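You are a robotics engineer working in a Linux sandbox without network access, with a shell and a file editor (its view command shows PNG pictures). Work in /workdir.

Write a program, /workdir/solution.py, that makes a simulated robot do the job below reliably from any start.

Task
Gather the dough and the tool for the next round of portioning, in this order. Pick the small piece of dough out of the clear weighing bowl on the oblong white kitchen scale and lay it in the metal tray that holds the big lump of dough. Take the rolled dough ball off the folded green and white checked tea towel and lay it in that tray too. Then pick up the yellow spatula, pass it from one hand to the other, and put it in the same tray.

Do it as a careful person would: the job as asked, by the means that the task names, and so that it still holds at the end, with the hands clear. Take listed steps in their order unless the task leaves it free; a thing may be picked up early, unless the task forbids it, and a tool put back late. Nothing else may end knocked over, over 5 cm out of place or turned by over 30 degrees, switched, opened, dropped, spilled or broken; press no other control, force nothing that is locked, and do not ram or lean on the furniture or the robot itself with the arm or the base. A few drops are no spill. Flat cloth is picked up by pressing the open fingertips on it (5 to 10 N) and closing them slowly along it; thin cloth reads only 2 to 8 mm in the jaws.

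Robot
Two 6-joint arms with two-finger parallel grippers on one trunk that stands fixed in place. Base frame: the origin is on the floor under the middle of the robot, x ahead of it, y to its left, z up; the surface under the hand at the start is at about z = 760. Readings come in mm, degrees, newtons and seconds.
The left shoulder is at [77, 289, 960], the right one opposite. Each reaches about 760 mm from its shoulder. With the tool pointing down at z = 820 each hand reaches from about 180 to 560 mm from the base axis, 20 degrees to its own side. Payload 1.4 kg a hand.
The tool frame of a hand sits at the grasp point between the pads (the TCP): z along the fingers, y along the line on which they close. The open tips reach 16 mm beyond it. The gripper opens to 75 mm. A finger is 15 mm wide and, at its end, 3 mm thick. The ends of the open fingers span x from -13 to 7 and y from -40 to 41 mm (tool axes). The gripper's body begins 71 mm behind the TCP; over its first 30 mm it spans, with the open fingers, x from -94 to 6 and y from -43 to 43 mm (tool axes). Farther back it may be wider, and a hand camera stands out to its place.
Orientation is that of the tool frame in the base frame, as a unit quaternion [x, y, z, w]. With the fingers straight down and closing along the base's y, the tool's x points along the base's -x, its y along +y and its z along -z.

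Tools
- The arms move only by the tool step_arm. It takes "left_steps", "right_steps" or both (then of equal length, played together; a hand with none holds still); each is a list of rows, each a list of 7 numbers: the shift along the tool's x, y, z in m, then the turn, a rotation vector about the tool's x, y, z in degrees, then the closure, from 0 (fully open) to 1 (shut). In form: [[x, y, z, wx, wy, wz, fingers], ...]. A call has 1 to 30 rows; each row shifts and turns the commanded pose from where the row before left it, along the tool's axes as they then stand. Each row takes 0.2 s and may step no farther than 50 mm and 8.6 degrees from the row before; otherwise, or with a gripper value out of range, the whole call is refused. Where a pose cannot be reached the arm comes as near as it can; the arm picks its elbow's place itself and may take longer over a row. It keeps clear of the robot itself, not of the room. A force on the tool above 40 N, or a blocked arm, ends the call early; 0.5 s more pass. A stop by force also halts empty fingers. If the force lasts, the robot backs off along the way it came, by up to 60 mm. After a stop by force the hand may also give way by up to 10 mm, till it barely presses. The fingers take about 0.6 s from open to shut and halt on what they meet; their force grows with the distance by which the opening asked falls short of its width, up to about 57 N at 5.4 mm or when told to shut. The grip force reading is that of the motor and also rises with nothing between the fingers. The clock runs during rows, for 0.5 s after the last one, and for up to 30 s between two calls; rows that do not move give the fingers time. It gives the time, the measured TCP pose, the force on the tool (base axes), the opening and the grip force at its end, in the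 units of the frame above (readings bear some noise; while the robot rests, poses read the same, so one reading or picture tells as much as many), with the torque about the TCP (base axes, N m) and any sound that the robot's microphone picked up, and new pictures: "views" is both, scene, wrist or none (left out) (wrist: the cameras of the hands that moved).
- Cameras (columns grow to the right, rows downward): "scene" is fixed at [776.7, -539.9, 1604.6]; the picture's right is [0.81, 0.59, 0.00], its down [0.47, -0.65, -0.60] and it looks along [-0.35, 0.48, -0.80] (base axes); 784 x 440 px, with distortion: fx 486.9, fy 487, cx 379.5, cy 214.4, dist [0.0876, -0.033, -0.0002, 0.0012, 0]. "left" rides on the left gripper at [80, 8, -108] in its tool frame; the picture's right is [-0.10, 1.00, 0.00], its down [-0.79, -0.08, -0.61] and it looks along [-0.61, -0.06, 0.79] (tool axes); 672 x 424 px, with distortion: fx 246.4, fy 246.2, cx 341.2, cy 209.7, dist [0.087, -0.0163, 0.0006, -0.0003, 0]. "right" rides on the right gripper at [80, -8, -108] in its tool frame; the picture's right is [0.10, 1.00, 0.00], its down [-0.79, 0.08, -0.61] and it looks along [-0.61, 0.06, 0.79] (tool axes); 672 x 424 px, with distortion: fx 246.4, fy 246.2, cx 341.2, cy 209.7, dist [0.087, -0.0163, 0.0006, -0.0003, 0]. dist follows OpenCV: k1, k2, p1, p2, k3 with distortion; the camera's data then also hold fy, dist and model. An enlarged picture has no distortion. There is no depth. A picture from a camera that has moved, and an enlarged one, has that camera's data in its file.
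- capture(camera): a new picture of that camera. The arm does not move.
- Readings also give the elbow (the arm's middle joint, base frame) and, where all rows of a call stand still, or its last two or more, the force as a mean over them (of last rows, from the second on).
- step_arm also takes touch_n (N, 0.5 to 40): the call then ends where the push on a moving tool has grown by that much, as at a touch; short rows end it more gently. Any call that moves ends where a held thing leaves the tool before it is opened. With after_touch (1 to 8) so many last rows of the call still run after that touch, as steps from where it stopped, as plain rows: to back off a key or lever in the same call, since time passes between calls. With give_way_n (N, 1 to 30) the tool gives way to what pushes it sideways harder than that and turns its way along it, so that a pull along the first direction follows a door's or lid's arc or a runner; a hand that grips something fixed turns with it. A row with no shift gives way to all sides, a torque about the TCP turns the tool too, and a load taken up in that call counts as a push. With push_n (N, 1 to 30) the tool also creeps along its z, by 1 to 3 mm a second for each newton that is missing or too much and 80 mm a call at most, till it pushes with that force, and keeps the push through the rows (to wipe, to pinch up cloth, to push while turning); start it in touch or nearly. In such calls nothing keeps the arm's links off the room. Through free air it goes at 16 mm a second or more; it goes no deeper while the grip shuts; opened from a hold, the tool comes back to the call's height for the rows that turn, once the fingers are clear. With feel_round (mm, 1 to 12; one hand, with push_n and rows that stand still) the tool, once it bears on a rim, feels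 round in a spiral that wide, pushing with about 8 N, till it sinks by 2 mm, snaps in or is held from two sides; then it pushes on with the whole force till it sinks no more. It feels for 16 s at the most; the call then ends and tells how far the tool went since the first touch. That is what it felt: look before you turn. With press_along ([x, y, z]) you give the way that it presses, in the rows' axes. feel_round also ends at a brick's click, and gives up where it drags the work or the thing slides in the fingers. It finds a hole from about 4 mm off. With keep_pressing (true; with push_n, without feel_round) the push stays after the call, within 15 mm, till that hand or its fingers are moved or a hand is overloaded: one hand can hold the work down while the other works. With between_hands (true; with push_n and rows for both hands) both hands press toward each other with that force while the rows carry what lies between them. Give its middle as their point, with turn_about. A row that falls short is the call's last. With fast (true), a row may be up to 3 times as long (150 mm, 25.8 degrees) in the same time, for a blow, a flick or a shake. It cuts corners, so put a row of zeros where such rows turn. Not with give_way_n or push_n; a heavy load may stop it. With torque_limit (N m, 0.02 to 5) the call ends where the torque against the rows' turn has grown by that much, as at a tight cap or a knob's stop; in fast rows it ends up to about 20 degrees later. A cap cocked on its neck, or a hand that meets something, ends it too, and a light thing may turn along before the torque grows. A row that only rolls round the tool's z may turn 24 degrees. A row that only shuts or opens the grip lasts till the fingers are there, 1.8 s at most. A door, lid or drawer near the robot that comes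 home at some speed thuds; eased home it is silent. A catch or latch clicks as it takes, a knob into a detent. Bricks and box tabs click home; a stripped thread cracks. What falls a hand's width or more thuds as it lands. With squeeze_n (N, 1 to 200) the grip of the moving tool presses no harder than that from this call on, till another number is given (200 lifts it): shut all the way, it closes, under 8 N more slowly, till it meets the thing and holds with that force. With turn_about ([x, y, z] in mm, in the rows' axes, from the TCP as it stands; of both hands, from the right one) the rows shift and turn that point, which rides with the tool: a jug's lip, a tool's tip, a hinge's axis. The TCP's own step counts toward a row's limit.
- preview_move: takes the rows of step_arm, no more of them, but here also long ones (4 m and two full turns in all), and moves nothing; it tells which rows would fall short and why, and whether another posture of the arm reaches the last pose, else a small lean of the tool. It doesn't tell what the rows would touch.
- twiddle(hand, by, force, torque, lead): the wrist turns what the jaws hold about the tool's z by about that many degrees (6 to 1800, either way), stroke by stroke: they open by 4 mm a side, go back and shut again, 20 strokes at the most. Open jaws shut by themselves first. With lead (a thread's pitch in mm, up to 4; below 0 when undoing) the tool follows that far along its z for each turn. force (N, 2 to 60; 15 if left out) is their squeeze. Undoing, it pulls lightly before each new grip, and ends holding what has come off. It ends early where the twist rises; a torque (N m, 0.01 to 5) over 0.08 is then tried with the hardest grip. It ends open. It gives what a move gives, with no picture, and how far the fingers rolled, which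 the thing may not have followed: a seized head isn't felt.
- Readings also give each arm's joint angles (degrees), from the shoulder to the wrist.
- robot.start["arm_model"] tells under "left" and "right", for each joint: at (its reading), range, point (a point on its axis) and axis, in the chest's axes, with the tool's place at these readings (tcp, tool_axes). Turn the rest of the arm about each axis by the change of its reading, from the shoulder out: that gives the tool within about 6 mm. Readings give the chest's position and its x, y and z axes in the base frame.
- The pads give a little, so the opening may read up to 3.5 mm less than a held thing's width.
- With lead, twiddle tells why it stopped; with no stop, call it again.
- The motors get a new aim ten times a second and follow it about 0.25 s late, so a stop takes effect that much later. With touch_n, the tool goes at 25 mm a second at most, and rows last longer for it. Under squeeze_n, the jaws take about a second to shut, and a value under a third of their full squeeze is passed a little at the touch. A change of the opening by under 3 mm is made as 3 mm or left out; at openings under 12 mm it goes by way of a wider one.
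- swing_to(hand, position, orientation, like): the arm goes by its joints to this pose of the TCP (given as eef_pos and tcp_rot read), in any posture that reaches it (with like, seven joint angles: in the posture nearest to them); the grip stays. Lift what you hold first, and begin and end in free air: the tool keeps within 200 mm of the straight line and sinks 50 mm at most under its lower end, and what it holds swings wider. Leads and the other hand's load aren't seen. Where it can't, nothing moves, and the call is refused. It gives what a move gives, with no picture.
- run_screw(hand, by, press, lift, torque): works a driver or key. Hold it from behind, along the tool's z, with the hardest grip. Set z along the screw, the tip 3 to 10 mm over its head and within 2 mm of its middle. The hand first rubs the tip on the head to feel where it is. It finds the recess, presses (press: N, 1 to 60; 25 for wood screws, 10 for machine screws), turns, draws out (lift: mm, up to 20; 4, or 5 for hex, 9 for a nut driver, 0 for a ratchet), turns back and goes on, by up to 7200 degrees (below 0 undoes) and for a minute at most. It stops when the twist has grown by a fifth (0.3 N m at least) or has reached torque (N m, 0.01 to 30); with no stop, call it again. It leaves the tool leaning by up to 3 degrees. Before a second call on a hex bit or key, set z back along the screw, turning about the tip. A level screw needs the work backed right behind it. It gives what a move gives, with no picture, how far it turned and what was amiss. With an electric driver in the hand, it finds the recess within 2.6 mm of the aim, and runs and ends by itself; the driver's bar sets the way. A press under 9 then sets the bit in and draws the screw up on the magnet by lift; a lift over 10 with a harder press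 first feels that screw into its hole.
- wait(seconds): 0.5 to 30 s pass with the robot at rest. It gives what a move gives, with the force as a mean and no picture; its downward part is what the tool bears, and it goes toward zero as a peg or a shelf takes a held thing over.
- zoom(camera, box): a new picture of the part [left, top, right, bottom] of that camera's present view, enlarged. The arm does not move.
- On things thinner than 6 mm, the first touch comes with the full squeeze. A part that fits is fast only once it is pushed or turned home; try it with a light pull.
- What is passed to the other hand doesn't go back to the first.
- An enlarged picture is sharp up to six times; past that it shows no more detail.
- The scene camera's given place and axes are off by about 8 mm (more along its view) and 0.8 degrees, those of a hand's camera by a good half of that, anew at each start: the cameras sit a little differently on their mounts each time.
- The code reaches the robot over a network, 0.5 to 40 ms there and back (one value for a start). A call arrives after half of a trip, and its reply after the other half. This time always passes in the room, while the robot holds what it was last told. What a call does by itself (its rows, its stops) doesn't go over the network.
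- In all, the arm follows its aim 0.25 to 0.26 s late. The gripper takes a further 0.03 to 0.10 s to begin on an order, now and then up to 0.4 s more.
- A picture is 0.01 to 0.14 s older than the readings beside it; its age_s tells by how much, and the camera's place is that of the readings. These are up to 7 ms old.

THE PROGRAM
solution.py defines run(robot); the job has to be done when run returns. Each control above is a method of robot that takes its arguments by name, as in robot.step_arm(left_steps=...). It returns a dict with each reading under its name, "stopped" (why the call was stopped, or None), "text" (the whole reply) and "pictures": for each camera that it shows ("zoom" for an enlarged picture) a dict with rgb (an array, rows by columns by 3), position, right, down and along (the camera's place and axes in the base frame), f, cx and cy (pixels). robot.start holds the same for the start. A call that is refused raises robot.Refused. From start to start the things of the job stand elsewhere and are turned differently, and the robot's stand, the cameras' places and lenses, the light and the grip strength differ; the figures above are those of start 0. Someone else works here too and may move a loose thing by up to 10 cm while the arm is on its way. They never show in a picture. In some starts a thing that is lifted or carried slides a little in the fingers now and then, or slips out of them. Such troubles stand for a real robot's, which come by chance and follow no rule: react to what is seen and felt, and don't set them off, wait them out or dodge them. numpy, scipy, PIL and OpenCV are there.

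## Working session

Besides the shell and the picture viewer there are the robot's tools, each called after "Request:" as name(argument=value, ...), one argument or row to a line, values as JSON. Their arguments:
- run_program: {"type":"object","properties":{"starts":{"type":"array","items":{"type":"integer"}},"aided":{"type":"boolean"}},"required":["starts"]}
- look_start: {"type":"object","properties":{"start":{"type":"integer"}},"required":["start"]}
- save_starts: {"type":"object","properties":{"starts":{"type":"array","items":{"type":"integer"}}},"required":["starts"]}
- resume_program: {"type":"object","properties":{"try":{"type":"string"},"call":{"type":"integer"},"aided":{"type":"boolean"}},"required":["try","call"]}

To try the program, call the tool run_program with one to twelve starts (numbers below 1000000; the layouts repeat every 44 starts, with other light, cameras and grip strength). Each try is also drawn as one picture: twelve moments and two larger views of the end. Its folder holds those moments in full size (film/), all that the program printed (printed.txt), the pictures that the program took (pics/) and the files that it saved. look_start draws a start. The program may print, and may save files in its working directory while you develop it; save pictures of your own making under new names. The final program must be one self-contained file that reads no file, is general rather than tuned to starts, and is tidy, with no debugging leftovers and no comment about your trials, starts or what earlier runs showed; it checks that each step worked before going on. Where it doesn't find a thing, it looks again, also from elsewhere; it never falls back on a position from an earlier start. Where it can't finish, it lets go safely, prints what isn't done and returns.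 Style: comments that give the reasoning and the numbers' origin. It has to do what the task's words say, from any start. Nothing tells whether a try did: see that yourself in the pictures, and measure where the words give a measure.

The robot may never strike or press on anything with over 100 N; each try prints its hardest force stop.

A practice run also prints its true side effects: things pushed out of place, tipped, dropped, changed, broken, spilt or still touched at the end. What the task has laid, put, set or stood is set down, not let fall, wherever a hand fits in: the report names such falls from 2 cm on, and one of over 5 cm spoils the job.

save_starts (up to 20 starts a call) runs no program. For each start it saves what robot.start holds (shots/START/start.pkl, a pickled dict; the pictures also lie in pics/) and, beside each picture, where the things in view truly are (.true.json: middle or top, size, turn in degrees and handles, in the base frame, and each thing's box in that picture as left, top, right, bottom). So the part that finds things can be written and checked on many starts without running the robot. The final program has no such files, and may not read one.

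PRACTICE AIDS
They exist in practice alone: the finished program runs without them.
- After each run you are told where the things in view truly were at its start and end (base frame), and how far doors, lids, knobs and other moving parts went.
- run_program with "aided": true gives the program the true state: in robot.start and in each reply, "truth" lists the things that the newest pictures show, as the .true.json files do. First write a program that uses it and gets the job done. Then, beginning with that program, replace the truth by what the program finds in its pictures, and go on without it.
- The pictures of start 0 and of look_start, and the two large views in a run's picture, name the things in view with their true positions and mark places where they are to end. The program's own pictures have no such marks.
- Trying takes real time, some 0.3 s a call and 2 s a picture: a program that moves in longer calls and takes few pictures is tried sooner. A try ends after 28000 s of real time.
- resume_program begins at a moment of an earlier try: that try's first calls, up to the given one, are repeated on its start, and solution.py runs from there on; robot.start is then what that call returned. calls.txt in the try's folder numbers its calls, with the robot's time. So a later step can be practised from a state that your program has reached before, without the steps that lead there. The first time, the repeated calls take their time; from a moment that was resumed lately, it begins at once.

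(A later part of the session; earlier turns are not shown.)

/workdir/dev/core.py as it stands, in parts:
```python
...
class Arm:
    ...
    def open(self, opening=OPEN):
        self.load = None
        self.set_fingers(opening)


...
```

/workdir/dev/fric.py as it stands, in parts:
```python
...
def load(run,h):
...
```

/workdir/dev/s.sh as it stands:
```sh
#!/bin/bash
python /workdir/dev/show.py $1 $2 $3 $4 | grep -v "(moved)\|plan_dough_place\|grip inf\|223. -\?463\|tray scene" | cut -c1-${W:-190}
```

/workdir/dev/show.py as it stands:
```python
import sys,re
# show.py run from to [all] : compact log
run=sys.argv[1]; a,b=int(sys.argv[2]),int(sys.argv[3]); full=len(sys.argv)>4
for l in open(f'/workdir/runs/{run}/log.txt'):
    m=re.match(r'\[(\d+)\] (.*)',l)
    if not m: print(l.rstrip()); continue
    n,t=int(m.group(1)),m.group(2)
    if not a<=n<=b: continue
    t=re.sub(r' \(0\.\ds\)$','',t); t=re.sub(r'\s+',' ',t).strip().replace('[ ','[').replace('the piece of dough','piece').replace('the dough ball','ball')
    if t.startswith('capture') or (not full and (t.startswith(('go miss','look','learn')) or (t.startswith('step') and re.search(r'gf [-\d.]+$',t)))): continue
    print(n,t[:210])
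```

```bash
cd /workdir; python - <<'EOF'
import pickle,numpy as np
np.set_printoptions(precision=1,suppress=True)
for run,h,a,b in(('043_start51','right',74,104),('043_start30','right',60,76),('043_start69','left',49,56),('043_start35','right',60,68)):
    rec=pickle.load(open(f'runs/{run}/rec.pkl','rb')); print(run)
    for n in range(a,b+1):
        name,k,r=rec[n]
        if name=='capture': continue
        print(' ',n,name[:4],np.abs(np.array(k[h+'_steps'])[:,:3]).sum().round(4) if name=='step_arm' else '',r[h+'_eef_pos'],r[h+'_force'],r[h+'_gripper_width'],r[h+'_grasp_force'],r[h+'_joint angles'])
EOF
```

```text
043_start51
  74 step 0.04 [644.5, -169.9, 827.5] [-8.3, -3.0, -0.4] 40.0 0.1 [13.9, 65.9, 0.0, 40.5, 43.5, 100.7, 22.7]
  75 step 0.0069 [642.4, -168.3, 826.4] [-8.3, -2.3, -0.7] 40.0 0.3 [14.1, 66.2, 0.0, 40.1, 44.1, 100.6, 22.6]
  76 step 0.0 [643.3, -168.2, 826.0] [0.6, -1.0, 0.6] 24.0 0.0 [14.1, 66.3, 0.0, 40.1, 43.9, 100.5, 22.6]
  77 step 0.0 [643.3, -167.4, 824.9] [-4.8, -1.6, 0.0] 20.2 0.0 [14.1, 66.2, 0.0, 40.3, 43.6, 100.6, 22.5]
  78 wait  [643.4, -167.4, 825.1] [-4.1, -1.7, 0.3] 20.2 0.0 [14.1, 66.2, 0.0, 40.3, 43.6, 100.6, 22.5]
  79 wait  [643.4, -167.4, 825.1] [-3.9, -0.9, 1.1] 20.2 0.2 [14.1, 66.2, 0.0, 40.3, 43.6, 100.6, 22.5]
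  80 wait  [643.5, -167.3, 825.2] [-4.5, -0.4, 1.5] 20.2 0.0 [14.1, 66.2, 0.0, 40.3, 43.6, 100.6, 22.5]
  81 wait  [643.5, -167.3, 825.3] [-4.4, -1.1, 0.8] 20.2 0.0 [14.1, 66.2, 0.0, 40.3, 43.6, 100.6, 22.5]
  82 wait  [643.6, -167.3, 825.4] [-3.3, -0.6, 0.1] 20.2 0.1 [14.1, 66.2, 0.0, 40.3, 43.6, 100.6, 22.5]
  83 wait  [643.6, -167.3, 825.4] [-3.9, -1.4, 0.2] 20.2 0.0 [14.1, 66.2, 0.0, 40.3, 43.6, 100.6, 22.5]
  84 wait  [643.6, -167.2, 825.7] [-3.8, -1.5, -0.6] 20.2 0.0 [14.1, 66.2, 0.0, 40.3, 43.6, 100.6, 22.5]
  85 wait  [643.7, -167.2, 825.8] [-3.7, -0.5, 0.3] 20.2 0.0 [14.1, 66.2, 0.0, 40.2, 43.6, 100.6, 22.5]
  86 step 0.0 [642.3, -167.5, 827.0] [-8.9, -2.5, 0.2] 17.5 0.1 [14.2, 66.3, 0.0, 39.7, 44.5, 100.6, 22.5]
  87 wait  [642.3, -167.5, 827.0] [-8.9, -2.4, -0.5] 17.5 0.1 [14.2, 66.3, 0.0, 39.7, 44.5, 100.6, 22.5]
  88 wait  [642.3, -167.4, 827.0] [-9.7, -2.4, 0.3] 17.5 0.1 [14.2, 66.3, 0.0, 39.7, 44.5, 100.6, 22.5]
  89 wait  [642.4, -167.4, 827.0] [-6.9, -2.2, -0.3] 17.5 0.1 [14.2, 66.3, 0.0, 39.7, 44.5, 100.6, 22.5]
  90 wait  [642.4, -167.4, 827.0] [-8.2, -2.1, -0.5] 17.5 0.1 [14.2, 66.3, 0.0, 39.7, 44.5, 100.6, 22.5]
  91 wait  [642.4, -167.4, 827.0] [-8.0, -2.9, 0.2] 17.5 0.0 [14.2, 66.3, 0.0, 39.7, 44.5, 100.6, 22.5]
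  92 wait  [642.4, -167.4, 827.0] [-7.7, -1.5, 0.0] 17.5 0.0 [14.2, 66.3, 0.0, 39.6, 44.5, 100.6, 22.5]
  93 wait  [642.5, -167.3, 827.0] [-7.2, -2.0, -1.1] 17.5 0.1 [14.2, 66.3, 0.0, 39.6, 44.5, 100.6, 22.5]
  94 wait  [642.5, -167.3, 827.0] [-8.3, -2.6, 0.6] 17.5 0.0 [14.2, 66.3, 0.0, 39.6, 44.5, 100.6, 22.5]
  95 step 0.0 [643.6, -167.5, 825.5] [13.0, 2.9, 0.4] 12.2 0.9 [14.1, 66.5, 0.0, 39.8, 43.9, 100.5, 22.5]
  96 wait  [643.4, -166.9, 826.3] [-6.5, -2.6, 0.0] 15.2 0.1 [14.2, 66.4, 0.0, 39.8, 44.1, 100.6, 22.5]
  97 wait  [643.4, -166.9, 826.3] [-6.0, -2.1, 0.1] 15.2 0.1 [14.2, 66.4, 0.0, 39.8, 44.1, 100.6, 22.5]
  98 wait  [643.4, -166.8, 826.3] [-6.4, -1.2, -0.5] 15.2 0.2 [14.2, 66.4, 0.0, 39.7, 44.1, 100.6, 22.5]
  99 wait  [643.5, -166.8, 826.3] [-6.4, -1.9, 0.1] 15.2 0.0 [14.2, 66.4, 0.0, 39.7, 44.1, 100.6, 22.5]
  100 wait  [643.5, -166.8, 826.3] [-5.7, -2.0, 0.4] 15.2 0.1 [14.2, 66.4, 0.0, 39.7, 44.1, 100.6, 22.5]
  101 wait  [643.5, -166.8, 826.3] [-5.3, -1.5, -0.3] 15.2 0.1 [14.2, 66.4, 0.0, 39.7, 44.1, 100.6, 22.5]
  102 wait  [643.5, -166.7, 826.3] [-5.4, -2.3, 0.0] 15.2 0.1 [14.2, 66.4, 0.0, 39.7, 44.1, 100.6, 22.5]
  103 wait  [643.5, -166.7, 826.3] [-5.7, -1.0, 0.1] 15.2 0.1 [14.2, 66.4, 0.0, 39.7, 44.1, 100.6, 22.5]
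  104 step 0.0 [643.9, -167.4, 823.6] [5.4, 1.3, 1.2] 12.4 0.6 [14.1, 66.5, 0.0, 40.1, 43.5, 100.6, 22.5]
043_start30
  61 step 0.0326 [378.7, -229.8, 791.9] [-0.6, 1.7, 4.0] 42.0 0.1 [9.4, 34.2, 0.0, 105.4, 41.7, 89.0, 18.9]
  62 step 0.0117 [379.3, -228.3, 791.8] [-1.1, -1.1, 2.8] 42.0 0.5 [9.7, 34.4, 0.0, 105.0, 42.0, 89.3, 19.7]
  63 step 0.0 [379.8, -228.5, 791.8] [-2.5, -0.6, 2.4] 28.0 0.1 [9.6, 34.4, 0.0, 105.0, 41.9, 89.2, 19.7]
  64 step 0.0 [380.0, -228.5, 791.8] [-0.9, -0.4, 3.0] 24.0 0.0 [9.6, 34.4, 0.0, 105.0, 41.9, 89.3, 19.7]
  65 wait  [380.0, -228.5, 791.8] [-0.6, -0.7, 2.9] 24.0 0.1 [9.6, 34.4, 0.0, 105.0, 41.9, 89.3, 19.7]
  66 wait  [380.0, -228.5, 791.8] [-0.5, -0.7, 3.3] 24.0 0.1 [9.6, 34.4, 0.0, 105.0, 41.9, 89.3, 19.7]
  67 wait  [380.0, -228.5, 791.8] [0.7, -1.2, 2.8] 24.0 0.1 [9.6, 34.4, 0.0, 105.0, 41.9, 89.3, 19.7]
  68 wait  [380.0, -228.5, 791.8] [-0.6, -0.8, 3.4] 24.0 0.1 [9.6, 34.4, 0.0, 105.0, 41.9, 89.3, 19.7]
  69 wait  [380.0, -228.5, 791.8] [-0.3, -0.4, 2.7] 24.0 0.1 [9.6, 34.4, 0.0, 105.0, 41.9, 89.3, 19.7]
  70 wait  [380.0, -228.5, 791.8] [0.3, -0.4, 2.3] 24.0 0.0 [9.6, 34.4, 0.0, 105.0, 41.9, 89.3, 19.7]
  71 wait  [380.0, -228.5, 791.8] [0.0, 0.4, 2.7] 24.0 0.0 [9.6, 34.4, 0.0, 105.0, 41.9, 89.3, 19.7]
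  72 wait  [380.0, -228.5, 791.8] [-1.8, -0.3, 2.5] 24.0 0.0 [9.6, 34.4, 0.0, 105.0, 41.9, 89.3, 19.7]
  73 step 0.0 [380.7, -228.4, 792.0] [-2.1, -1.1, 3.4] 21.2 0.4 [9.6, 34.4, 0.0, 105.0, 41.7, 89.3, 19.7]
  74 wait  [380.7, -228.4, 792.0] [-3.2, -0.4, 2.2] 21.2 0.6 [9.6, 34.4, 0.0, 105.0, 41.7, 89.3, 19.7]
  76 step 0.0577 [381.5, -229.6, 833.5] [0.5, -0.9, -2.0] 21.2 0.0 [9.4, 29.7, 0.0, 101.6, 49.7, 89.3, 19.6]
043_start69
  49 step 0.0514 [666.3, 152.1, 824.1] [-4.5, 1.8, 2.2] 39.7 0.0 [12.2, 68.7, 0.0, 38.0, 37.1, 83.4, -3.7]
  50 step 0.0236 [666.8, 154.3, 821.6] [7.5, -0.9, 0.1] 39.7 0.1 [11.9, 68.0, 0.0, 40.1, 35.3, 83.1, -4.1]
  51 step 0.0229 [666.6, 152.6, 821.3] [2.8, -1.1, 2.3] 39.7 0.1 [12.1, 68.3, 0.0, 39.5, 35.7, 83.2, -4.0]
  52 step 0.0 [666.8, 153.6, 821.5] [-8.6, 2.3, 0.5] 24.8 0.0 [12.1, 68.5, 0.0, 38.9, 36.2, 83.4, -3.9]
  53 step 0.0 [667.0, 152.9, 820.0] [3.3, -0.1, 1.5] 20.8 0.5 [12.2, 68.5, 0.0, 39.3, 35.7, 83.5, -3.9]
  54 wait  [667.0, 152.9, 820.0] [2.5, -0.5, 0.5] 20.8 0.9 [12.2, 68.5, 0.0, 39.3, 35.7, 83.5, -3.9]
  56 step 0.086 [654.3, 157.7, 861.3] [7.6, -1.8, -0.6] 20.8 0.0 [12.0, 62.5, 0.0, 41.3, 40.4, 83.5, -4.0]
043_start35
  60 step 0.0501 [665.9, -386.6, 836.2] [-8.0, -0.2, 1.3] 40.0 0.1 [-10.8, 63.9, 0.0, 44.5, 38.4, 71.0, -39.0]
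  61 step 0.0081 [666.1, -386.9, 836.3] [-0.2, -0.9, 2.0] 40.0 0.1 [-10.8, 64.0, 0.0, 44.3, 38.5, 70.9, -39.0]
  62 step 0.0102 [665.9, -386.9, 836.2] [-2.5, -1.1, 1.5] 40.0 0.0 [-10.8, 64.3, 0.0, 43.6, 39.1, 71.0, -39.0]
  63 step 0.0 [665.0, -386.5, 835.4] [-9.3, 0.7, -0.1] 25.1 0.1 [-10.8, 64.3, 0.0, 43.7, 39.2, 71.0, -39.0]
  64 step 0.0 [666.1, -386.5, 835.4] [4.1, -0.8, 2.2] 21.0 0.0 [-10.7, 64.4, 0.0, 43.5, 39.2, 71.0, -39.0]
  65 wait  [666.1, -386.5, 835.4] [4.2, -0.6, 2.0] 21.0 0.4 [-10.7, 64.4, 0.0, 43.5, 39.2, 71.0, -39.0]
  66 wait  [666.2, -386.5, 835.3] [2.9, -0.4, 2.4] 21.0 0.3 [-10.7, 64.4, 0.0, 43.5, 39.2, 71.0, -39.0]
  68 step 0.0876 [651.6, -384.3, 877.2] [8.1, -2.0, -0.4] 21.0 0.1 [-10.8, 57.7, 0.0, 46.8, 42.7, 71.0, -39.0]
```

```bash
cd /workdir; python - <<'EOF'
import pickle,numpy as np
np.set_printoptions(precision=1,suppress=True,linewidth=200)
R=pickle.load(open('dev/cal_new.pkl','rb'))
S={}
for r in R:
    if len(r[5]): S[r[0].split('start')[1]]=r[5].mean(0)
E=np.array(list(S.values())); print(len(E),E.mean(0),E.std(0)); print({k:v.round().tolist() for k,v in S.items() if np.linalg.norm(v)>10})
EOF
cat runs/043_start35/printed.txt runs/043_start61/printed.txt; dev/s.sh 043_start35 18 60 | grep -v "step\|  miss\|capture" | head -40
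```

```text
49 [-0.7  0.4] [5.  3.8]
{'18': [-9.0, -4.0], '8': [-12.0, 6.0]}
the piece of dough: it has been moved
the piece of dough: it isn't in the right hand any more
the piece of dough: no hand can get at it
the piece of dough: the right arm was stopped in row 4 (right hand): the force on the tool passed its limit at 40 N (the readings are from after the stop); the commanded pose is now the measured one
the piece of dough: it isn't in the right hand any more
18 fit tray right reach 125 -> [602. 182. 2.5] 0.34
18 fit tray right reach 125 -> [631. 150. 71.5] 0.25
18 fit tray right reach 125 -> [614. 154. 4.5] 0.23
18 fit tray right reach 125 -> [605. 171. 4.5] 0.30
18 fit tray left reach 125 -> [596. 314. -1.5] 0.20
18 fit tray left reach 125 -> [596. 167. 2.5] 0.27
18 fit tray left reach 125 -> [603. 169. 3.] 0.36
18 fit tray left reach 125 -> [609. 169. 2.] 0.35
19 travel left [243.5 37.9 925. ] tilt 0 q [-57. 21. 91. 64. 1. 2.] miss [-1. -0.4 0.5]
20 fit tray right reach 125 -> [601.5 182.7 2.5] 0.34
20 fit tray right reach 125 -> [631.5 151.7 71.5] 0.25
20 fit tray right reach 125 -> [616.5 119.7 5. ] 0.21
20 fit tray right reach 125 -> [604.5 170.7 4.5] 0.30
20 fit tray left reach 125 -> [525.5 -4.3 7.5] 0.23
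20 fit tray left reach 125 -> [593.5 167.7 3.5] 0.27
20 fit tray left reach 125 -> [602.5 168.7 3. ] 0.36
20 fit tray left reach 125 -> [608.5 168.7 2.5] 0.34
20 fit tray left reach 125 -> [580.5 169.7 4. ] 0.31
20 fit bowl scene reach 85 -> [661.1 -427.9 37. ] 0.67 [('weighing bowl', [672.0, -429.0, 833.0], -144.0)]
20 plan_pass left give [1. -0. 12.5] take [44.5 -0. -8.6] meet [450. -120. 930.]
22 fit bowl scene reach 100 -> [662.1 -428.9 36.5] 0.66 [('weighing bowl', [672.0, -429.0, 833.0], -144.0)]
22 plan_dough_grip 2.6 right [679.8 -385.1 823.7] tilt 36 q [-10. 66. 42. 31. 6. -2.] radius 13.0 focus [0. 0. 0.] crowd 0.0 open 40
23 travel right [597.9 -347.1 1010. ] tilt 30 q [-5. 49. 30. 67. 1. -1.] miss [-0.4 0.8 -2.9]
24 spot piece right True mark 33 used True [736.5 -392.5 813.5] err [43.5 -6.5 1.5] size 16.7 slim 1.59
24 plan_dough_grip 5.4 right [729.3 -395.3 822.1] tilt 51 q [-13. 76. 30. 24. 28. 31.] radius 13.3 focus [-13.7 -11.9 0. ] crowd 0.7 open 42
24 plan_bowl_turn 3.1 [632.7 -422.6 36.5]
24 plan_stroke right [610.7 -355.5 861.7] tilt 28 q [-0. 50. 64. 36. -9. 41.] from [662.1 -428.9 36.5] to [632.7 -422.6 36.5] goal [632.7 -422.6 36.5]
25 travel right [600. -340.8 902.9] tilt 28 q [1. 46. 62. 42. -9. 39.] miss [-2.2 -0.2 -3.4]
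29 settle right miss [-1.6 0.5 -2.1] rot [-0.1 0.3 0.2]
31 fit bowl scene reach 30 -> [660.1 -420.9 39. ] 0.32 [('weighing bowl', [668.0, -421.0, 833.0], -142.0)]
34 fit bowl scene reach 30 -> [636.7 -422.6 36.5] 0.31 [('weighing bowl', [645.0, -423.0, 833.0], -144.0)]
40 fit bowl scene reach 100 -> [632.7 -421.6 36.5] 0.66 [('weighing bowl', [642.0, -423.0, 833.0], -145.0)]
40 plan_dough_grip 2.9 right [700.8 -388.5 820.5] tilt 48 q [-14. 70. 41. 25. 30. 30.] radius 13.3 focus [-13.7 -11.9 0. ] crowd 1.0 open 42
41 travel right [597.9 -347.1 1010. ] tilt 30 q [-5. 49. 30. 67. 1. -1.] miss [0.5 0.9 -2. ]
42 spot piece right True mark 34 used True [716.2 -386.8 813.5] err [52.2 -7.8 1.5] size 17.6 slim 1.57
42 plan_dough_grip 10.0 right [708.6 -389.5 824. ] tilt 52 q [-13. 65. 52. 13. 29. 38.] radius 14.1 focus [-14.1 -12.1 0. ] crowd 3.7 open 43
43 travel right [677.7 -385.2 934. ] tilt 52 q [-13. 50. 56. 25. 29. 38.] miss [-1.1 0.4 -4.4]
45 spot piece right True mark 34 used False [669.7 -367.9 813.5] err [5.7 11.1 1.5]
49 withdraw
50 fit bowl scene reach 100 -> [632.7 -421.6 36.5] 0.67 [('weighing bowl', [642.0, -423.0, 833.0], -145.0)]
```

```bash
cd /workdir; dev/s.sh 043_start61 18 52 | grep -v "  miss\|capture" | head -70
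```

```text
18 fit bowl scene reach 100 -> [720.9 -375.9 36. ] 0.66 [('weighing bowl', [722.0, -379.0, 833.0], -144.0)]
18 plan_dough_grip 9.4 right [736.4 -333.5 826.2] tilt 47 q [-2. 68. 42. 18. -7. -23.] radius 13.0 focus [0. 0. 0.] crowd 0.0 open 40
19 travel right [617.9 -348.8 1010. ] tilt 40 q [-4. 36. 55. 44. -4. 1.] miss [2.4 -0.3 3.9]
20 spot piece right True mark 46 used True [739.4 -333.7 813.5] err [-3.6 2.3 1.5] size 14.9 slim 1.53
20 plan_dough_grip 15.6 right [732.9 -333.9 825.8] tilt 43 q [-2. 74. 28. 30. -6. -16.] radius 12.0 focus [-12.2 -10.7 0. ] crowd 3.4 open 50
20 plan_bowl_turn 4.7 [691.1 -372.5 126. ] (2.2s)
20 plan_stroke right [603.4 -374. 860.6] tilt 41 q [0. 43. 79. 35. -40. -105.] from [720.9 -375.9 36. ] to [691.1 -372.5 111. ] goal [691.1 -372.5 126. ]
21 travel right [582.1 -368. 899.8] tilt 41 q [1. 35. 82. 39. -40. -106.] miss [-0.8 -0.1 -2. ]
23 settle right miss [0.6 1.3 2.1] rot [-0. 0. 0.]
25 fit bowl scene reach 30 -> [724.9 -371.9 38.5] 0.60 [('weighing bowl', [724.0, -375.0, 834.0], -141.0)]
33 fit bowl scene reach 30 -> [692.1 -374.5 110.5] 0.56 [('weighing bowl', [693.0, -377.0, 834.0], -68.0)]
39 fit bowl scene reach 100 -> [694.1 -375.5 111.5] 0.70 [('weighing bowl', [694.0, -378.0, 833.0], -68.0)]
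39 plan_dough_grip 1.4 right [653.6 -349. 822.1] tilt 30 q [-6. 65. 42. 43. 12. 30.] radius 12.0 focus [-12.2 -10.7 0. ] crowd 0.0 open 40
40 travel right [597.9 -347.1 1010. ] tilt 30 q [-4. 45. 36. 65. -4. 1.] miss [1.7 -2.7 -2.8]
41 spot piece right True mark 47 used True [662.5 -344.9 813.5] err [4.5 1.1 1.5] size 15.6 slim 1.64
41 plan_dough_grip 1.9 right [658.9 -341.4 822. ] tilt 33 q [1. 67. 38. 46. -26. -38.] radius 12.2 focus [7.8 -13.8 0. ] crowd 0.0 open 40
42 travel right [625.9 -339.1 932. ] tilt 33 q [1. 54. 38. 59. -26. -38.] miss [-1.3 0.2 -3.6]
44 spot piece right True mark 47 used True [662.7 -343.9 812.4] err [4.7 2.1 0.4] size 14.6 slim 1.41
46 spot piece right True mark 47 used True [660.9 -344.2 812.7] err [2.9 1.8 0.7] size 12.8 slim 1.37
48 spot piece right True mark 47 used False [660.9 -344.2 812.7] err [2.9 1.8 0.7]
50 step r 5 rows -> [660.4 -334.4 831.4] F [-11.7 -0.5 -0.1] w 39.8 gf 0.2 stopped in row 4 (right hand): the force on the tool passed its limit at 40 N (the readings are from after the stop
```

```bash
cd /workdir; wc -l src/*.py; cat src/i_job.py
```

```text
   181 src/a_base.py
   150 src/b_view.py
   229 src/c_calib.py
   165 src/d_find.py
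   125 src/e_eyes.py
   330 src/f_move.py
   280 src/g_plan.py
   193 src/h_bench.py
   543 src/i_job.py
  2196 total


# ---------------------------------------------------------------- the steps of the job

ATTEMPTS = 8


class Thing:
    """Something to be laid in the work tray. Subclasses say how it is seen, gripped and laid."""

    def __init__(self, bench, name):
        self.bench, self.room, self.name = bench, bench.room, name
        self.arm = None                # the arm that last gripped it
        self.lost = False              # whether it has to be looked for

    @property
    def held(self):
        return self.arm is not None and self.arm.load is not None

    @property
    def done(self):
        return self.arm is not None and not self.held and not self.lost and self.in_tray()

    def deliver(self):
        """Do the step, and after a mishap take it up again from wherever the thing now is."""
        for attempt in range(ATTEMPTS):
            try:
                if attempt:
                    self.bench.withdraw()
                if self.held:
                    self.check_grip()
                else:
                    self.pick_up()
                self.lay_down()
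                if self.done:
                    return
                print(f"{self.name}: it doesn't lie in the tray")
            except Trouble as trouble:
                print(f"{self.name}: {trouble}")
        if self.held:
            self.put_aside()
        if not self.done:              # it may have slipped into a part of the tray out of reach
            raise Trouble(f"{self.name} didn't get into the tray in {ATTEMPTS} attempts")

    def check_grip(self):
        if not self.follow_grip():
            self.note_release()
            self.arm.load, self.lost = None, True
            raise Trouble(f"it isn't in the {self.arm.hand} hand any more")

    def find(self):
        """Look where it was, and then from elsewhere."""
        self.lost = True
        for view in self.bench.look_round(self.place):
            if self.spot(view, anywhere=True):
                self.lost = False
                return
        raise Trouble("it is nowhere to be seen")

    def veil(self):
        """Points round it, if it has to be seen through the bowl."""
        return None

    def approach(self, arm, aim, opening):
        """Come to 28 mm over the pose aim(), the nearest from which the fingers hide nothing.

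        Each look on the way down makes the aim better, and the bowl's rim spoils some.
        """
        first = self.place
        self.bench.move(arm, arm.above(aim(), 110))
        arm.open(opening)
        for height in (65, 28, 28):
            self.spot(self.bench.eyes.take(arm.hand, veil=self.veil()))
            if np.linalg.norm(self.place - first) > 20:
                raise Trouble("it has been moved")
            if arm.miss(arm.above(aim(), height)) > 6:
                arm.go(arm.above(aim(), height), pace=12)

    def place_in(self, tray):
        """The hand's pose for laying it down in a tray."""
        cost, pose = self.plan_place(tray)
        if cost > 25:
            raise Trouble("there is no free place for it within reach")
        return pose

    def put_in_tray(self):
        """Carry it over the tray, see that the tray is still there, and lay it down."""
        bench, arm = self.bench, self.arm
        for _ in range(3):
            bench.move(arm, arm.above(self.place_in(bench.tray), 40))
            if not bench.tray_has_moved([bench.eyes.look("scene")]):
                break
        self.check_grip()
        self.set_down(self.place_in(bench.tray))

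    def put_aside(self):
        """On giving up: lay it on a tray's worth of bare table in front of the robot."""
        pose = self.place_in(Tray(np.array([300.0, 150 * SIDE[self.arm.hand], 0]), []))
        self.bench.move(self.arm, self.arm.above(pose, 40))
        self.set_down(pose)

    def set_down(self, pose):
        """Lower it, open just enough, and draw the fingers out along themselves before they rise."""
        arm = self.arm
        arm.settle(pose, within=3)
        self.note_release()
        arm.open(self.RELEASE)
        arm.go(backed(arm.pose, 25), pace=10)
        arm.go(arm.shifted(arm.pose, 45 * Z), pace=20)
        arm.open()


class Bowl:
    """The weighing bowl. It is slid nearer if the piece is out of reach, and back afterwards."""

    def __init__(self, bench, lie):
        self.bench, self.room = bench, bench.room
        self.touched = False           # till then, wherever it stands is its place
        self.note(lie)

    @property
    def arm(self):
        return self.bench.arms["left" if self.room.scale[1] > 0 else "right"]

    def note(self, lie):
        self.room.bowl = lie
        self.room.scale = self.room.scale if self.touched else lie
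        self.room.redraw()

    def holds(self, point):
        return point[2] > SCALE + 5 and BOWL.share(*own_plane(self.room.bowl, point)) < 0.9

    def is_at(self, lie, shift=12, angle=15):
        off = self.room.bowl - lie
        return np.hypot(*off[:2]) < shift and abs(off[2]) < angle

    def inspect(self):
        """Find its rim again, if need be with a hand: from high up, lest small errors distort it."""
        bench, guess = self.bench, self.room.bowl
        lie, score = BOWL.follow([bench.overview()], guess, 100)
        if score < 0.35:
            view = bench.look_at(self.arm, np.r_[guess[:2], BOWL.level], 110, 290)
            lie, score = BOWL.follow([view], guess, 100)
        if score > 0.35:
            self.note(lie)

    def watch(self):
        """The hand's pose in the frame of the bowl, which the pinch has turned a little."""
        lie, score = BOWL.follow([self.bench.eyes.look("scene")], self.room.bowl, 30)
        if score > 0.3 and self.is_at(lie, 35, 20):
            self.note(lie)
        return chained(undone(level_pose(self.room.bowl, 0)), self.arm.pose)

    def stroke(self, goal):
        """Pinch the wall and slide it toward a lie. 25 N are plenty for its 2 N of friction."""
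        arm = self.arm
        grip, rise, way = plan_stroke(arm, self.room, goal)
        pose = chained(level_pose(self.room.bowl, 0), grip)
        self.bench.move(arm, chained(pose, rise))
        arm.open(RIM_OPENING)
        try:
            arm.settle(pose, within=4)
            if arm.set_fingers(0, squeeze_n=25) < 1.5:         # the wall reads 3 mm or more
                return
            for lies in (way, way[-1:]):
                grip = self.watch()
                for lie in lies:
                    pose = chained(level_pose(lie, 0), grip)
                    if arm.spare(pose) < -3:
                        return
                    arm.go(pose, pace=10)
                    self.room.bowl = lie
        finally:
            arm.open(RIM_OPENING)
            arm.go(arm.shifted(chained(arm.pose, rise)), pace=15)
            self.room.redraw()

    def slide(self, goal):
        self.touched = True
        for _ in range(5):
            self.stroke(goal)
            self.inspect()
            if self.is_at(goal):
                return
        raise Trouble("the bowl doesn't follow the hand")

    def put_back(self):
        if self.touched:
            self.inspect()
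            if not self.is_at(self.room.scale, 20, 18):
                self.slide(self.room.scale)


class Dough(Thing):
    """A piece or a ball of dough."""
    RELEASE = DOUGH_RELEASE

    def __init__(self, bench, name, place, bowl):
        super().__init__(bench, name)
        self.place, self.bowl, self.mark = place, bowl, None
        self.origin = place            # where it was last picked up
        self.radius, self.focus = 13.0, np.zeros(3)
        self.rivals = []               # other dough that it must not be mistaken for
        self.keep_free = None          # points of the tray that are kept for something else
        self.held_at, self.dented_to = None, OPEN      # where it sits in the tool, and how wide

    def spot(self, view, anywhere=False):
        """Take in a view of it, if it shows near where it was, or near the way that it has come."""
        calibration = self.bench.calibration
        way = np.linspace(self.place, self.origin, 20 if anywhere else 1)
        found = [(np.linalg.norm(middle - way, axis=1).min(), blob, middle)
                 for blob, middle in self.bench.loose_dough(view)
                 if all(blob.miss(rival.place) > 15 for rival in self.rivals)]
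        distance, blob, middle = min(found, key=lambda f: f[0], default=(np.inf, None, None))
        if distance > (300 if anywhere else 130):
            return False
        if view.camera == "scene" or not self.shows_whole(blob):       # good for a rough place
            if self.mark is None or blob.miss(self.place) > 20:
                self.place = middle
            return True
        if self.mark is not None and blob not in view.paired.values():
            calibration.sight(view, {self.mark: blob})
        if blob not in view.paired.values():
            self.unmark()
            calibration.sight(view, {calibration.add_mark(blob, middle[2], 2.5): blob})
        self.mark = next(mark for mark, spot in view.paired.items() if spot is blob)
        self.place = calibration.marks[self.mark].copy()
        return True

    def veil(self):
        return self.place + block(*[(-23, 23)] * 3) if self.bowl.holds(self.place) else None

    def shows_whole(self, blob):
        """Whether nothing cuts a blob of it, as far as is known; a grip spoils its round shape."""
        away = self.place - blob.view.pose[0]
        across = np.linalg.norm(np.cross(self.focus, unit(away)))
        size = np.sqrt(self.radius * np.hypot(self.radius, across)) / np.linalg.norm(away)
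        whole = blob.whole if self.arm is None else not blob.cut
        return whole and (self.mark is None or 0.86 < blob.radius / size < 1.16)

    def unmark(self):
        if self.mark is not None:
            self.bench.calibration.forget(self.mark)
        self.mark = None

    def best_plan(self):
        """The cost of the whole step with the better arm, that arm, its grip and its opening."""
        plans = []
        for arm in self.bench.arms.values():
            cost, pose, opening = plan_dough_grip(arm, self.room, self.place, self.radius, self.focus)
            cost += plan_dough_place(arm, self.room, self.bench.tray, PAD, self.keep_free)[0]
            plans.append((cost, arm, pose, opening))
        return min(plans, key=lambda plan: plan[0])

    def inspect(self):
        """Look at it for its place and shape, from high enough to see over the bowl's rim."""
        arm = self.best_plan()[1]
        self.unmark()
        for height in (250, 290, 200):
            view = self.bench.look_at(arm, self.place, 70, height, self.veil())
            if self.spot(view) and self.mark in view.paired:
                self.radius, self.focus = view.paired[self.mark].spheroid(self.place[2])
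                return
        self.lost = True
        raise Trouble("it doesn't show where it was")

    def bring_near(self):
        """Slide the bowl, if that makes the grip clearly easier."""
        arm, before, shape = self.bowl.arm, self.room.bowl, (self.place, self.radius, self.focus)
        direct = plan_dough_grip(arm, self.room, *shape)[0]
        if direct > 4.5 and (plan := plan_bowl_turn(arm, self.room, *shape))[0] + 2 < direct:
            self.unmark()
            self.bowl.slide(plan[1])
            self.place = placed(motion_between(before, self.room.bowl), self.place[None])[0]
            self.inspect()

    def chord(self, direction):
        """Its thickness through the middle."""
        along = (direction @ self.focus) ** 2 / (self.radius ** 2 + self.focus @ self.focus)
        return 2 * self.radius / np.sqrt(1 - along)

    def pick_up(self):
        if self.lost:
            self.find()
        if self.bowl.holds(self.place):
            self.bowl.inspect()
        self.inspect()
        if self.bowl.holds(self.place):
            self.bring_near()
            self.bowl.touched = True
        cost, arm, pose, opening = self.best_plan()
        if cost > 30:
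            raise Trouble("no hand can get at it")
        offset = pose[0] - self.place
        self.approach(arm, lambda: (self.place + offset, pose[1]), opening)
        arm.settle(arm.shifted((self.place + offset, pose[1])))
        self.held_at = (self.place - arm.pose[0]) @ arm.pose[1] * [1, 0, 1]
        self.unmark()
        self.close_on(arm, self.chord(pose[1][:, 1]))
        self.origin, self.arm, arm.load = self.place, arm, self.held_at + block(*[(-14, 14)] * 3)
        seen, gripped_at = self.follow_grip(), self.held_at        # the beam may be in the way
        arm.go(arm.above(arm.pose, 45), pace=10)
        self.check_grip()
        if seen and np.linalg.norm(self.held_at - gripped_at) > 4:     # it would slide on, and fall
            arm.set_fingers(0, squeeze_n=1)

    def close_on(self, arm, chord):
        """Grip it by width, since even the least squeeze there is, 1 N, slowly flattens it.

        The fingers close in steps, as a quick move dents it deeper than they end up. They aim for
        a dent of 4.5 mm, allowing for a piece held askew to turn and get narrower, and past any
        earlier dent. The squeeze is the last resort: under 12 mm a step opens the fingers first.
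        """
        last = max(min(1.5 * self.radius + 0.25 * chord - 4.5, self.dented_to - 3.5), 13)
        for width in np.arange(last, chord + 4, 4.5)[::-1]:
            arm.set_fingers(width, squeeze_n=200)
        while not arm.presses():
            if arm.opening < 16:
                arm.set_fingers(0, squeeze_n=1)
                return
            arm.set_fingers(arm.opening - 3.5)
        self.dented_to = arm.opening
        arm.closure = 1 - arm.opening / OPEN   # or what is left of the way is later made as 3 mm

    def follow_grip(self):
        """Whether the hand's camera shows it between the fingertips; notes where it has slid to."""
        self.place = placed(self.arm.pose, self.held_at[None])[0]
        view = self.bench.eyes.take(self.arm.hand, veil=self.veil())
        view.pose = self.bench.calibration.mounted(self.arm.hand)
        # Only a disc little larger than itself is looked at, since other dough may lie behind it.
        across = unit(np.cross(Y, self.held_at - view.pose[0]))
        disc = np.vstack([np.outer(CIRCLE[:, 0], radius * across) + radius * CIRCLE * Y
                          for radius in 17 * np.sqrt(np.linspace(0.05, 0.95, 10))])
        for _ in range(2):
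            dough = view.sample(view.dough, self.held_at + disc)
            if dough.mean() > 0.3:
                self.held_at = self.held_at + dough @ disc / dough.sum() * [1, 0, 1]
        return view.sample(view.dough, self.held_at + 5 * CIRCLE).mean() > 0.6

    def note_release(self):
        self.place = placed(self.arm.pose, self.held_at[None])[0]
        self.place[2] = self.room.level(self.place) + DOUGH_MIDDLE

    def plan_place(self, tray):
        return plan_dough_place(self.arm, self.room, tray, self.held_at, self.keep_free)

    def lay_down(self):
        self.put_in_tray()
        if not self.spot(self.bench.eyes.look(self.arm.hand)):
            self.find()
        tray = self.bench.tray
        tray.filled |= self.in_tray() & (np.linalg.norm(tray.cells() - self.place, axis=1) < 17)
        self.room.redraw()

    def in_tray(self):
        return self.bench.tray.holds(self.place)


class Spatula(Thing):
    """The spatula, which goes from one hand to the other on its way."""
    SQUEEZE = 35.0                     # it is hard, and must not swing when held off its middle
    RELEASE = 24.0
    WIDTHS = (6, 16)                   # the handle's 11.6 mm, less the pads' give
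    # The doubt in its pose when it lies, when it may lean on something, and when it is held.
    LYING, LEANING, HELD = (1, 1, 10, 15, 15, 2.5), (8, 8, 20, 30, 30, 12), (4, 8, 4, 7, 5, 6)

    def __init__(self, bench, pose):
        super().__init__(bench, "the spatula")
        self.lying, self.grip, self.passed = pose, None, False

    @property
    def pose(self):
        return chained(self.arm.pose, undone(self.grip)) if self.held else self.lying

    @property
    def place(self):
        return self.pose[0]

    def fitted(self, views, guess, play):
        """Its pose near a guess, or None if the views don't bear that out."""
        outlines = []
        for view in views:
            origin, rot = chained(undone(guess), view.pose)
            outlines.append((view, yellow_outline(view, lambda r: off_spatula(origin, r @ rot.T) < 30)))
        if sum(len(rays) for _, rays in outlines) < 60:
            return None
        pose, share = fit_spatula(outlines, guess, np.array(play))
        return pose if share > 0.7 else None

    def spot(self, view, anywhere=False):
        pose = None if anywhere else self.fitted([view], self.lying, self.LYING)
        pose = pose or find_spatula(view) or find_spatula(view, play=self.LEANING)
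        self.lying = pose or self.lying
        return pose is not None

    def givings(self, givers):
        """The ways of taking it up, as (cost, arm, the other arm, grip); by the blade is better."""
        return [(cost + 0.025 * along, arm, self.bench.other(arm), grip)
                for arm in givers for along in (BY_BLADE, BY_RING) for yaw in (0, 180)
                for cost, grip in [plan_spatula_grip(arm, self.room, self.lying, along, yaw)]]

    def best_plan(self):
        """The arm that is to take it up, and its grip. Once passed, it stays with the taker."""
        beds = spatula_beds(self.room, self.bench.tray)
        if not self.passed:
            return plan_pass(self.room, beds, self.givings(self.bench.arms.values()))[:2]
        cost, grip = min([(cost + plan_spatula_place(arm, self.room, beds, grip)[0], grip)
                          for cost, arm, _, grip in self.givings([self.arm]) if grip],
                         key=lambda plan: plan[0], default=(np.inf, None))
        if cost > 30:
            raise Trouble(f"it is out of the {self.arm.hand} hand's reach")
        return self.arm, grip

    def bed(self):
        """The points of the tray that it will need, if things stay as they are."""
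        beds = spatula_beds(self.room, self.bench.tray)
        giver, _, taking, _ = plan_pass(self.room, beds, self.givings(self.bench.arms.values()))
        pose = plan_spatula_place(self.bench.other(giver), self.room, beds, taking)[1]
        return placed(chained(pose, undone(taking)), SPATULA)

    def hold(self, arm, grip):
        self.arm, self.grip, arm.load = arm, grip, placed(undone(grip), SPATULA)

    def clamps(self, arm):
        """Shut the fingers, or keep them shut, and tell whether they stop on the handle."""
        return self.WIDTHS[0] < arm.set_fingers(0, squeeze_n=self.SQUEEZE) < self.WIDTHS[1]

    def follow_grip(self):
        """Whether it is still in the fingers; notes how it now sits there."""
        if not self.clamps(self.arm):
            return False
        pose = self.fitted([self.bench.eyes.take(self.arm.hand)], self.pose, self.HELD)
        if pose is not None:
            self.hold(self.arm, chained(undone(pose), self.arm.pose))
        return True

    def note_release(self):
        self.lying = chained(self.arm.pose, undone(self.grip))

    def draw_out(self, arms):
        """Press on what sticks out from under the beam, and drag it toward the most open table."""
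        cost, press, arm = min(((*plan_spatula_press(arm, self.room, self.lying), arm)
                                for arm in arms), key=lambda plan: plan[0])
        if cost > 12:
            raise Trouble("it lies too far under the beam")
        self.approach(arm, lambda: chained(self.lying, press), 0)
        pose = chained(self.lying, press)
        # 4 mm too deep press with about 10 N, and the soft arm then trails by 30 mm of the way.
        way = 90 * CIRCLE[self.room.space(pose[0] + 90 * CIRCLE).argmax()]
        arm.go(arm.shifted(pose, -4 * Z), pace=8)
        arm.go(arm.shifted(pose, way - 4 * Z), pace=8)
        arm.go(arm.shifted(arm.pose, 40 * Z), pace=8)

    def pick_up(self):
        self.find()
        arms = [self.arm] if self.passed else self.bench.arms.values()
        for _ in range(3):
            if (off_beam(placed(self.lying, SPATULA)).min() < 20
                    and min(giving[0] for giving in self.givings(arms)) > 8):
                self.draw_out(arms)
                self.find()
        arm, grip = self.best_plan()
        self.approach(arm, lambda: chained(self.lying, grip), HANDLE_OPENING)
        # The tips are aimed 2 mm into the table, which the soft arm turns into a light touch.
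        arm.go(chained(self.lying, (grip[0] - 2 * Z, grip[1])), pace=6)
        if not self.clamps(arm):
            raise Trouble(f"the {arm.hand} fingers missed the handle")
        self.hold(arm, grip)
        # An end that lies under the beam has 20 mm of headroom, so it is drawn out low.
        points = placed(self.lying, SPATULA)
        under = BEAM_FRONT + 12 - points[abs(points[:, 1]) < BEAM_END + 12, 0].min(initial=1e3)
        if under > 0:
            arm.go(arm.shifted(arm.pose, 8 * Z), pace=8)
            arm.go(arm.shifted(arm.pose, under * X), pace=10)
        arm.go(arm.shifted(arm.pose, 35 * Z), pace=10)
        self.check_grip()

    def hand_over(self):
        bench, giver, taker = self.bench, self.arm, self.bench.other(self.arm)
        _, _, taking, meeting = plan_pass(self.room, spatula_beds(self.room, bench.tray),
                                          [(0.0, giver, taker, self.grip)])
        bench.move(giver, chained(meeting, self.grip))
        self.check_grip()
        taker.open(HANDLE_OPENING)
        travel(taker, self.room, chained(self.pose, backed(taking, STANDOFF)))
        # Only the taker's own camera tells where the handle is from that hand's point of view.
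        pose = self.pose
        for distance in (28, 16):
            pose = self.fitted([bench.eyes.take(taker.hand)], pose, self.HELD)
            if pose is None:
                raise Trouble(f"the {taker.hand} hand doesn't see it")
            taker.settle(chained(pose, backed(taking, distance)), within=3)
        taker.settle(chained(pose, taking))
        if not self.clamps(taker):
            raise Trouble(f"the {taker.hand} fingers missed the handle")
        giver.open(HANDLE_OPENING)
        self.hold(taker, chained(undone(pose), taker.pose))
        self.passed = True
        giver.go(backed(giver.pose, STANDOFF), pace=15)
        bench.park(giver)
        self.check_grip()

    def plan_place(self, tray):
        return plan_spatula_place(self.arm, self.room, spatula_beds(self.room, tray), self.grip)

    def lay_down(self):
        if not self.passed:
            self.hand_over()
        self.put_in_tray()
        self.find()

    def in_tray(self):
        return self.passed and self.bench.tray.holds(placed(self.lying, SPATULA)).all()


def find_things(bench):
    """The bowl, and the piece, the ball and the spatula, from a survey of the table."""
    bench.survey()
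    lie, place = bench.search("the bowl with the piece of dough", bench.find_bowl)
    bowl = Bowl(bench, lie)
    piece = Dough(bench, "the piece of dough", place, bowl)
    ball = Dough(bench, "the dough ball", bench.search("the ball", bench.find_ball), bowl)
    spatula = Spatula(bench, bench.search("the spatula", lambda views: next(
        filter(None, map(find_spatula, views)), None)))
    piece.rivals, ball.rivals = [ball], [piece]
    piece.keep_free = ball.keep_free = spatula.bed()
    return bowl, (piece, ball, spatula)


def run(robot):
    bench, bowl, things = Bench(robot), None, ()
    try:
        bowl, things = find_things(bench)
        for thing in things:
            thing.deliver()
    except (Trouble, robot.Refused) as trouble:
        left = ", ".join(thing.name for thing in things if not thing.done) or "everything"
        print(f"Stopped: {trouble}. Still to be put in the tray: {left}.")
    for step in [bench.withdraw] + ([bowl.put_back, bench.withdraw] if bowl else []):
        try:
            step()
        except (Trouble, robot.Refused) as trouble:
            print(f"Not tidied up: {trouble}.")
```

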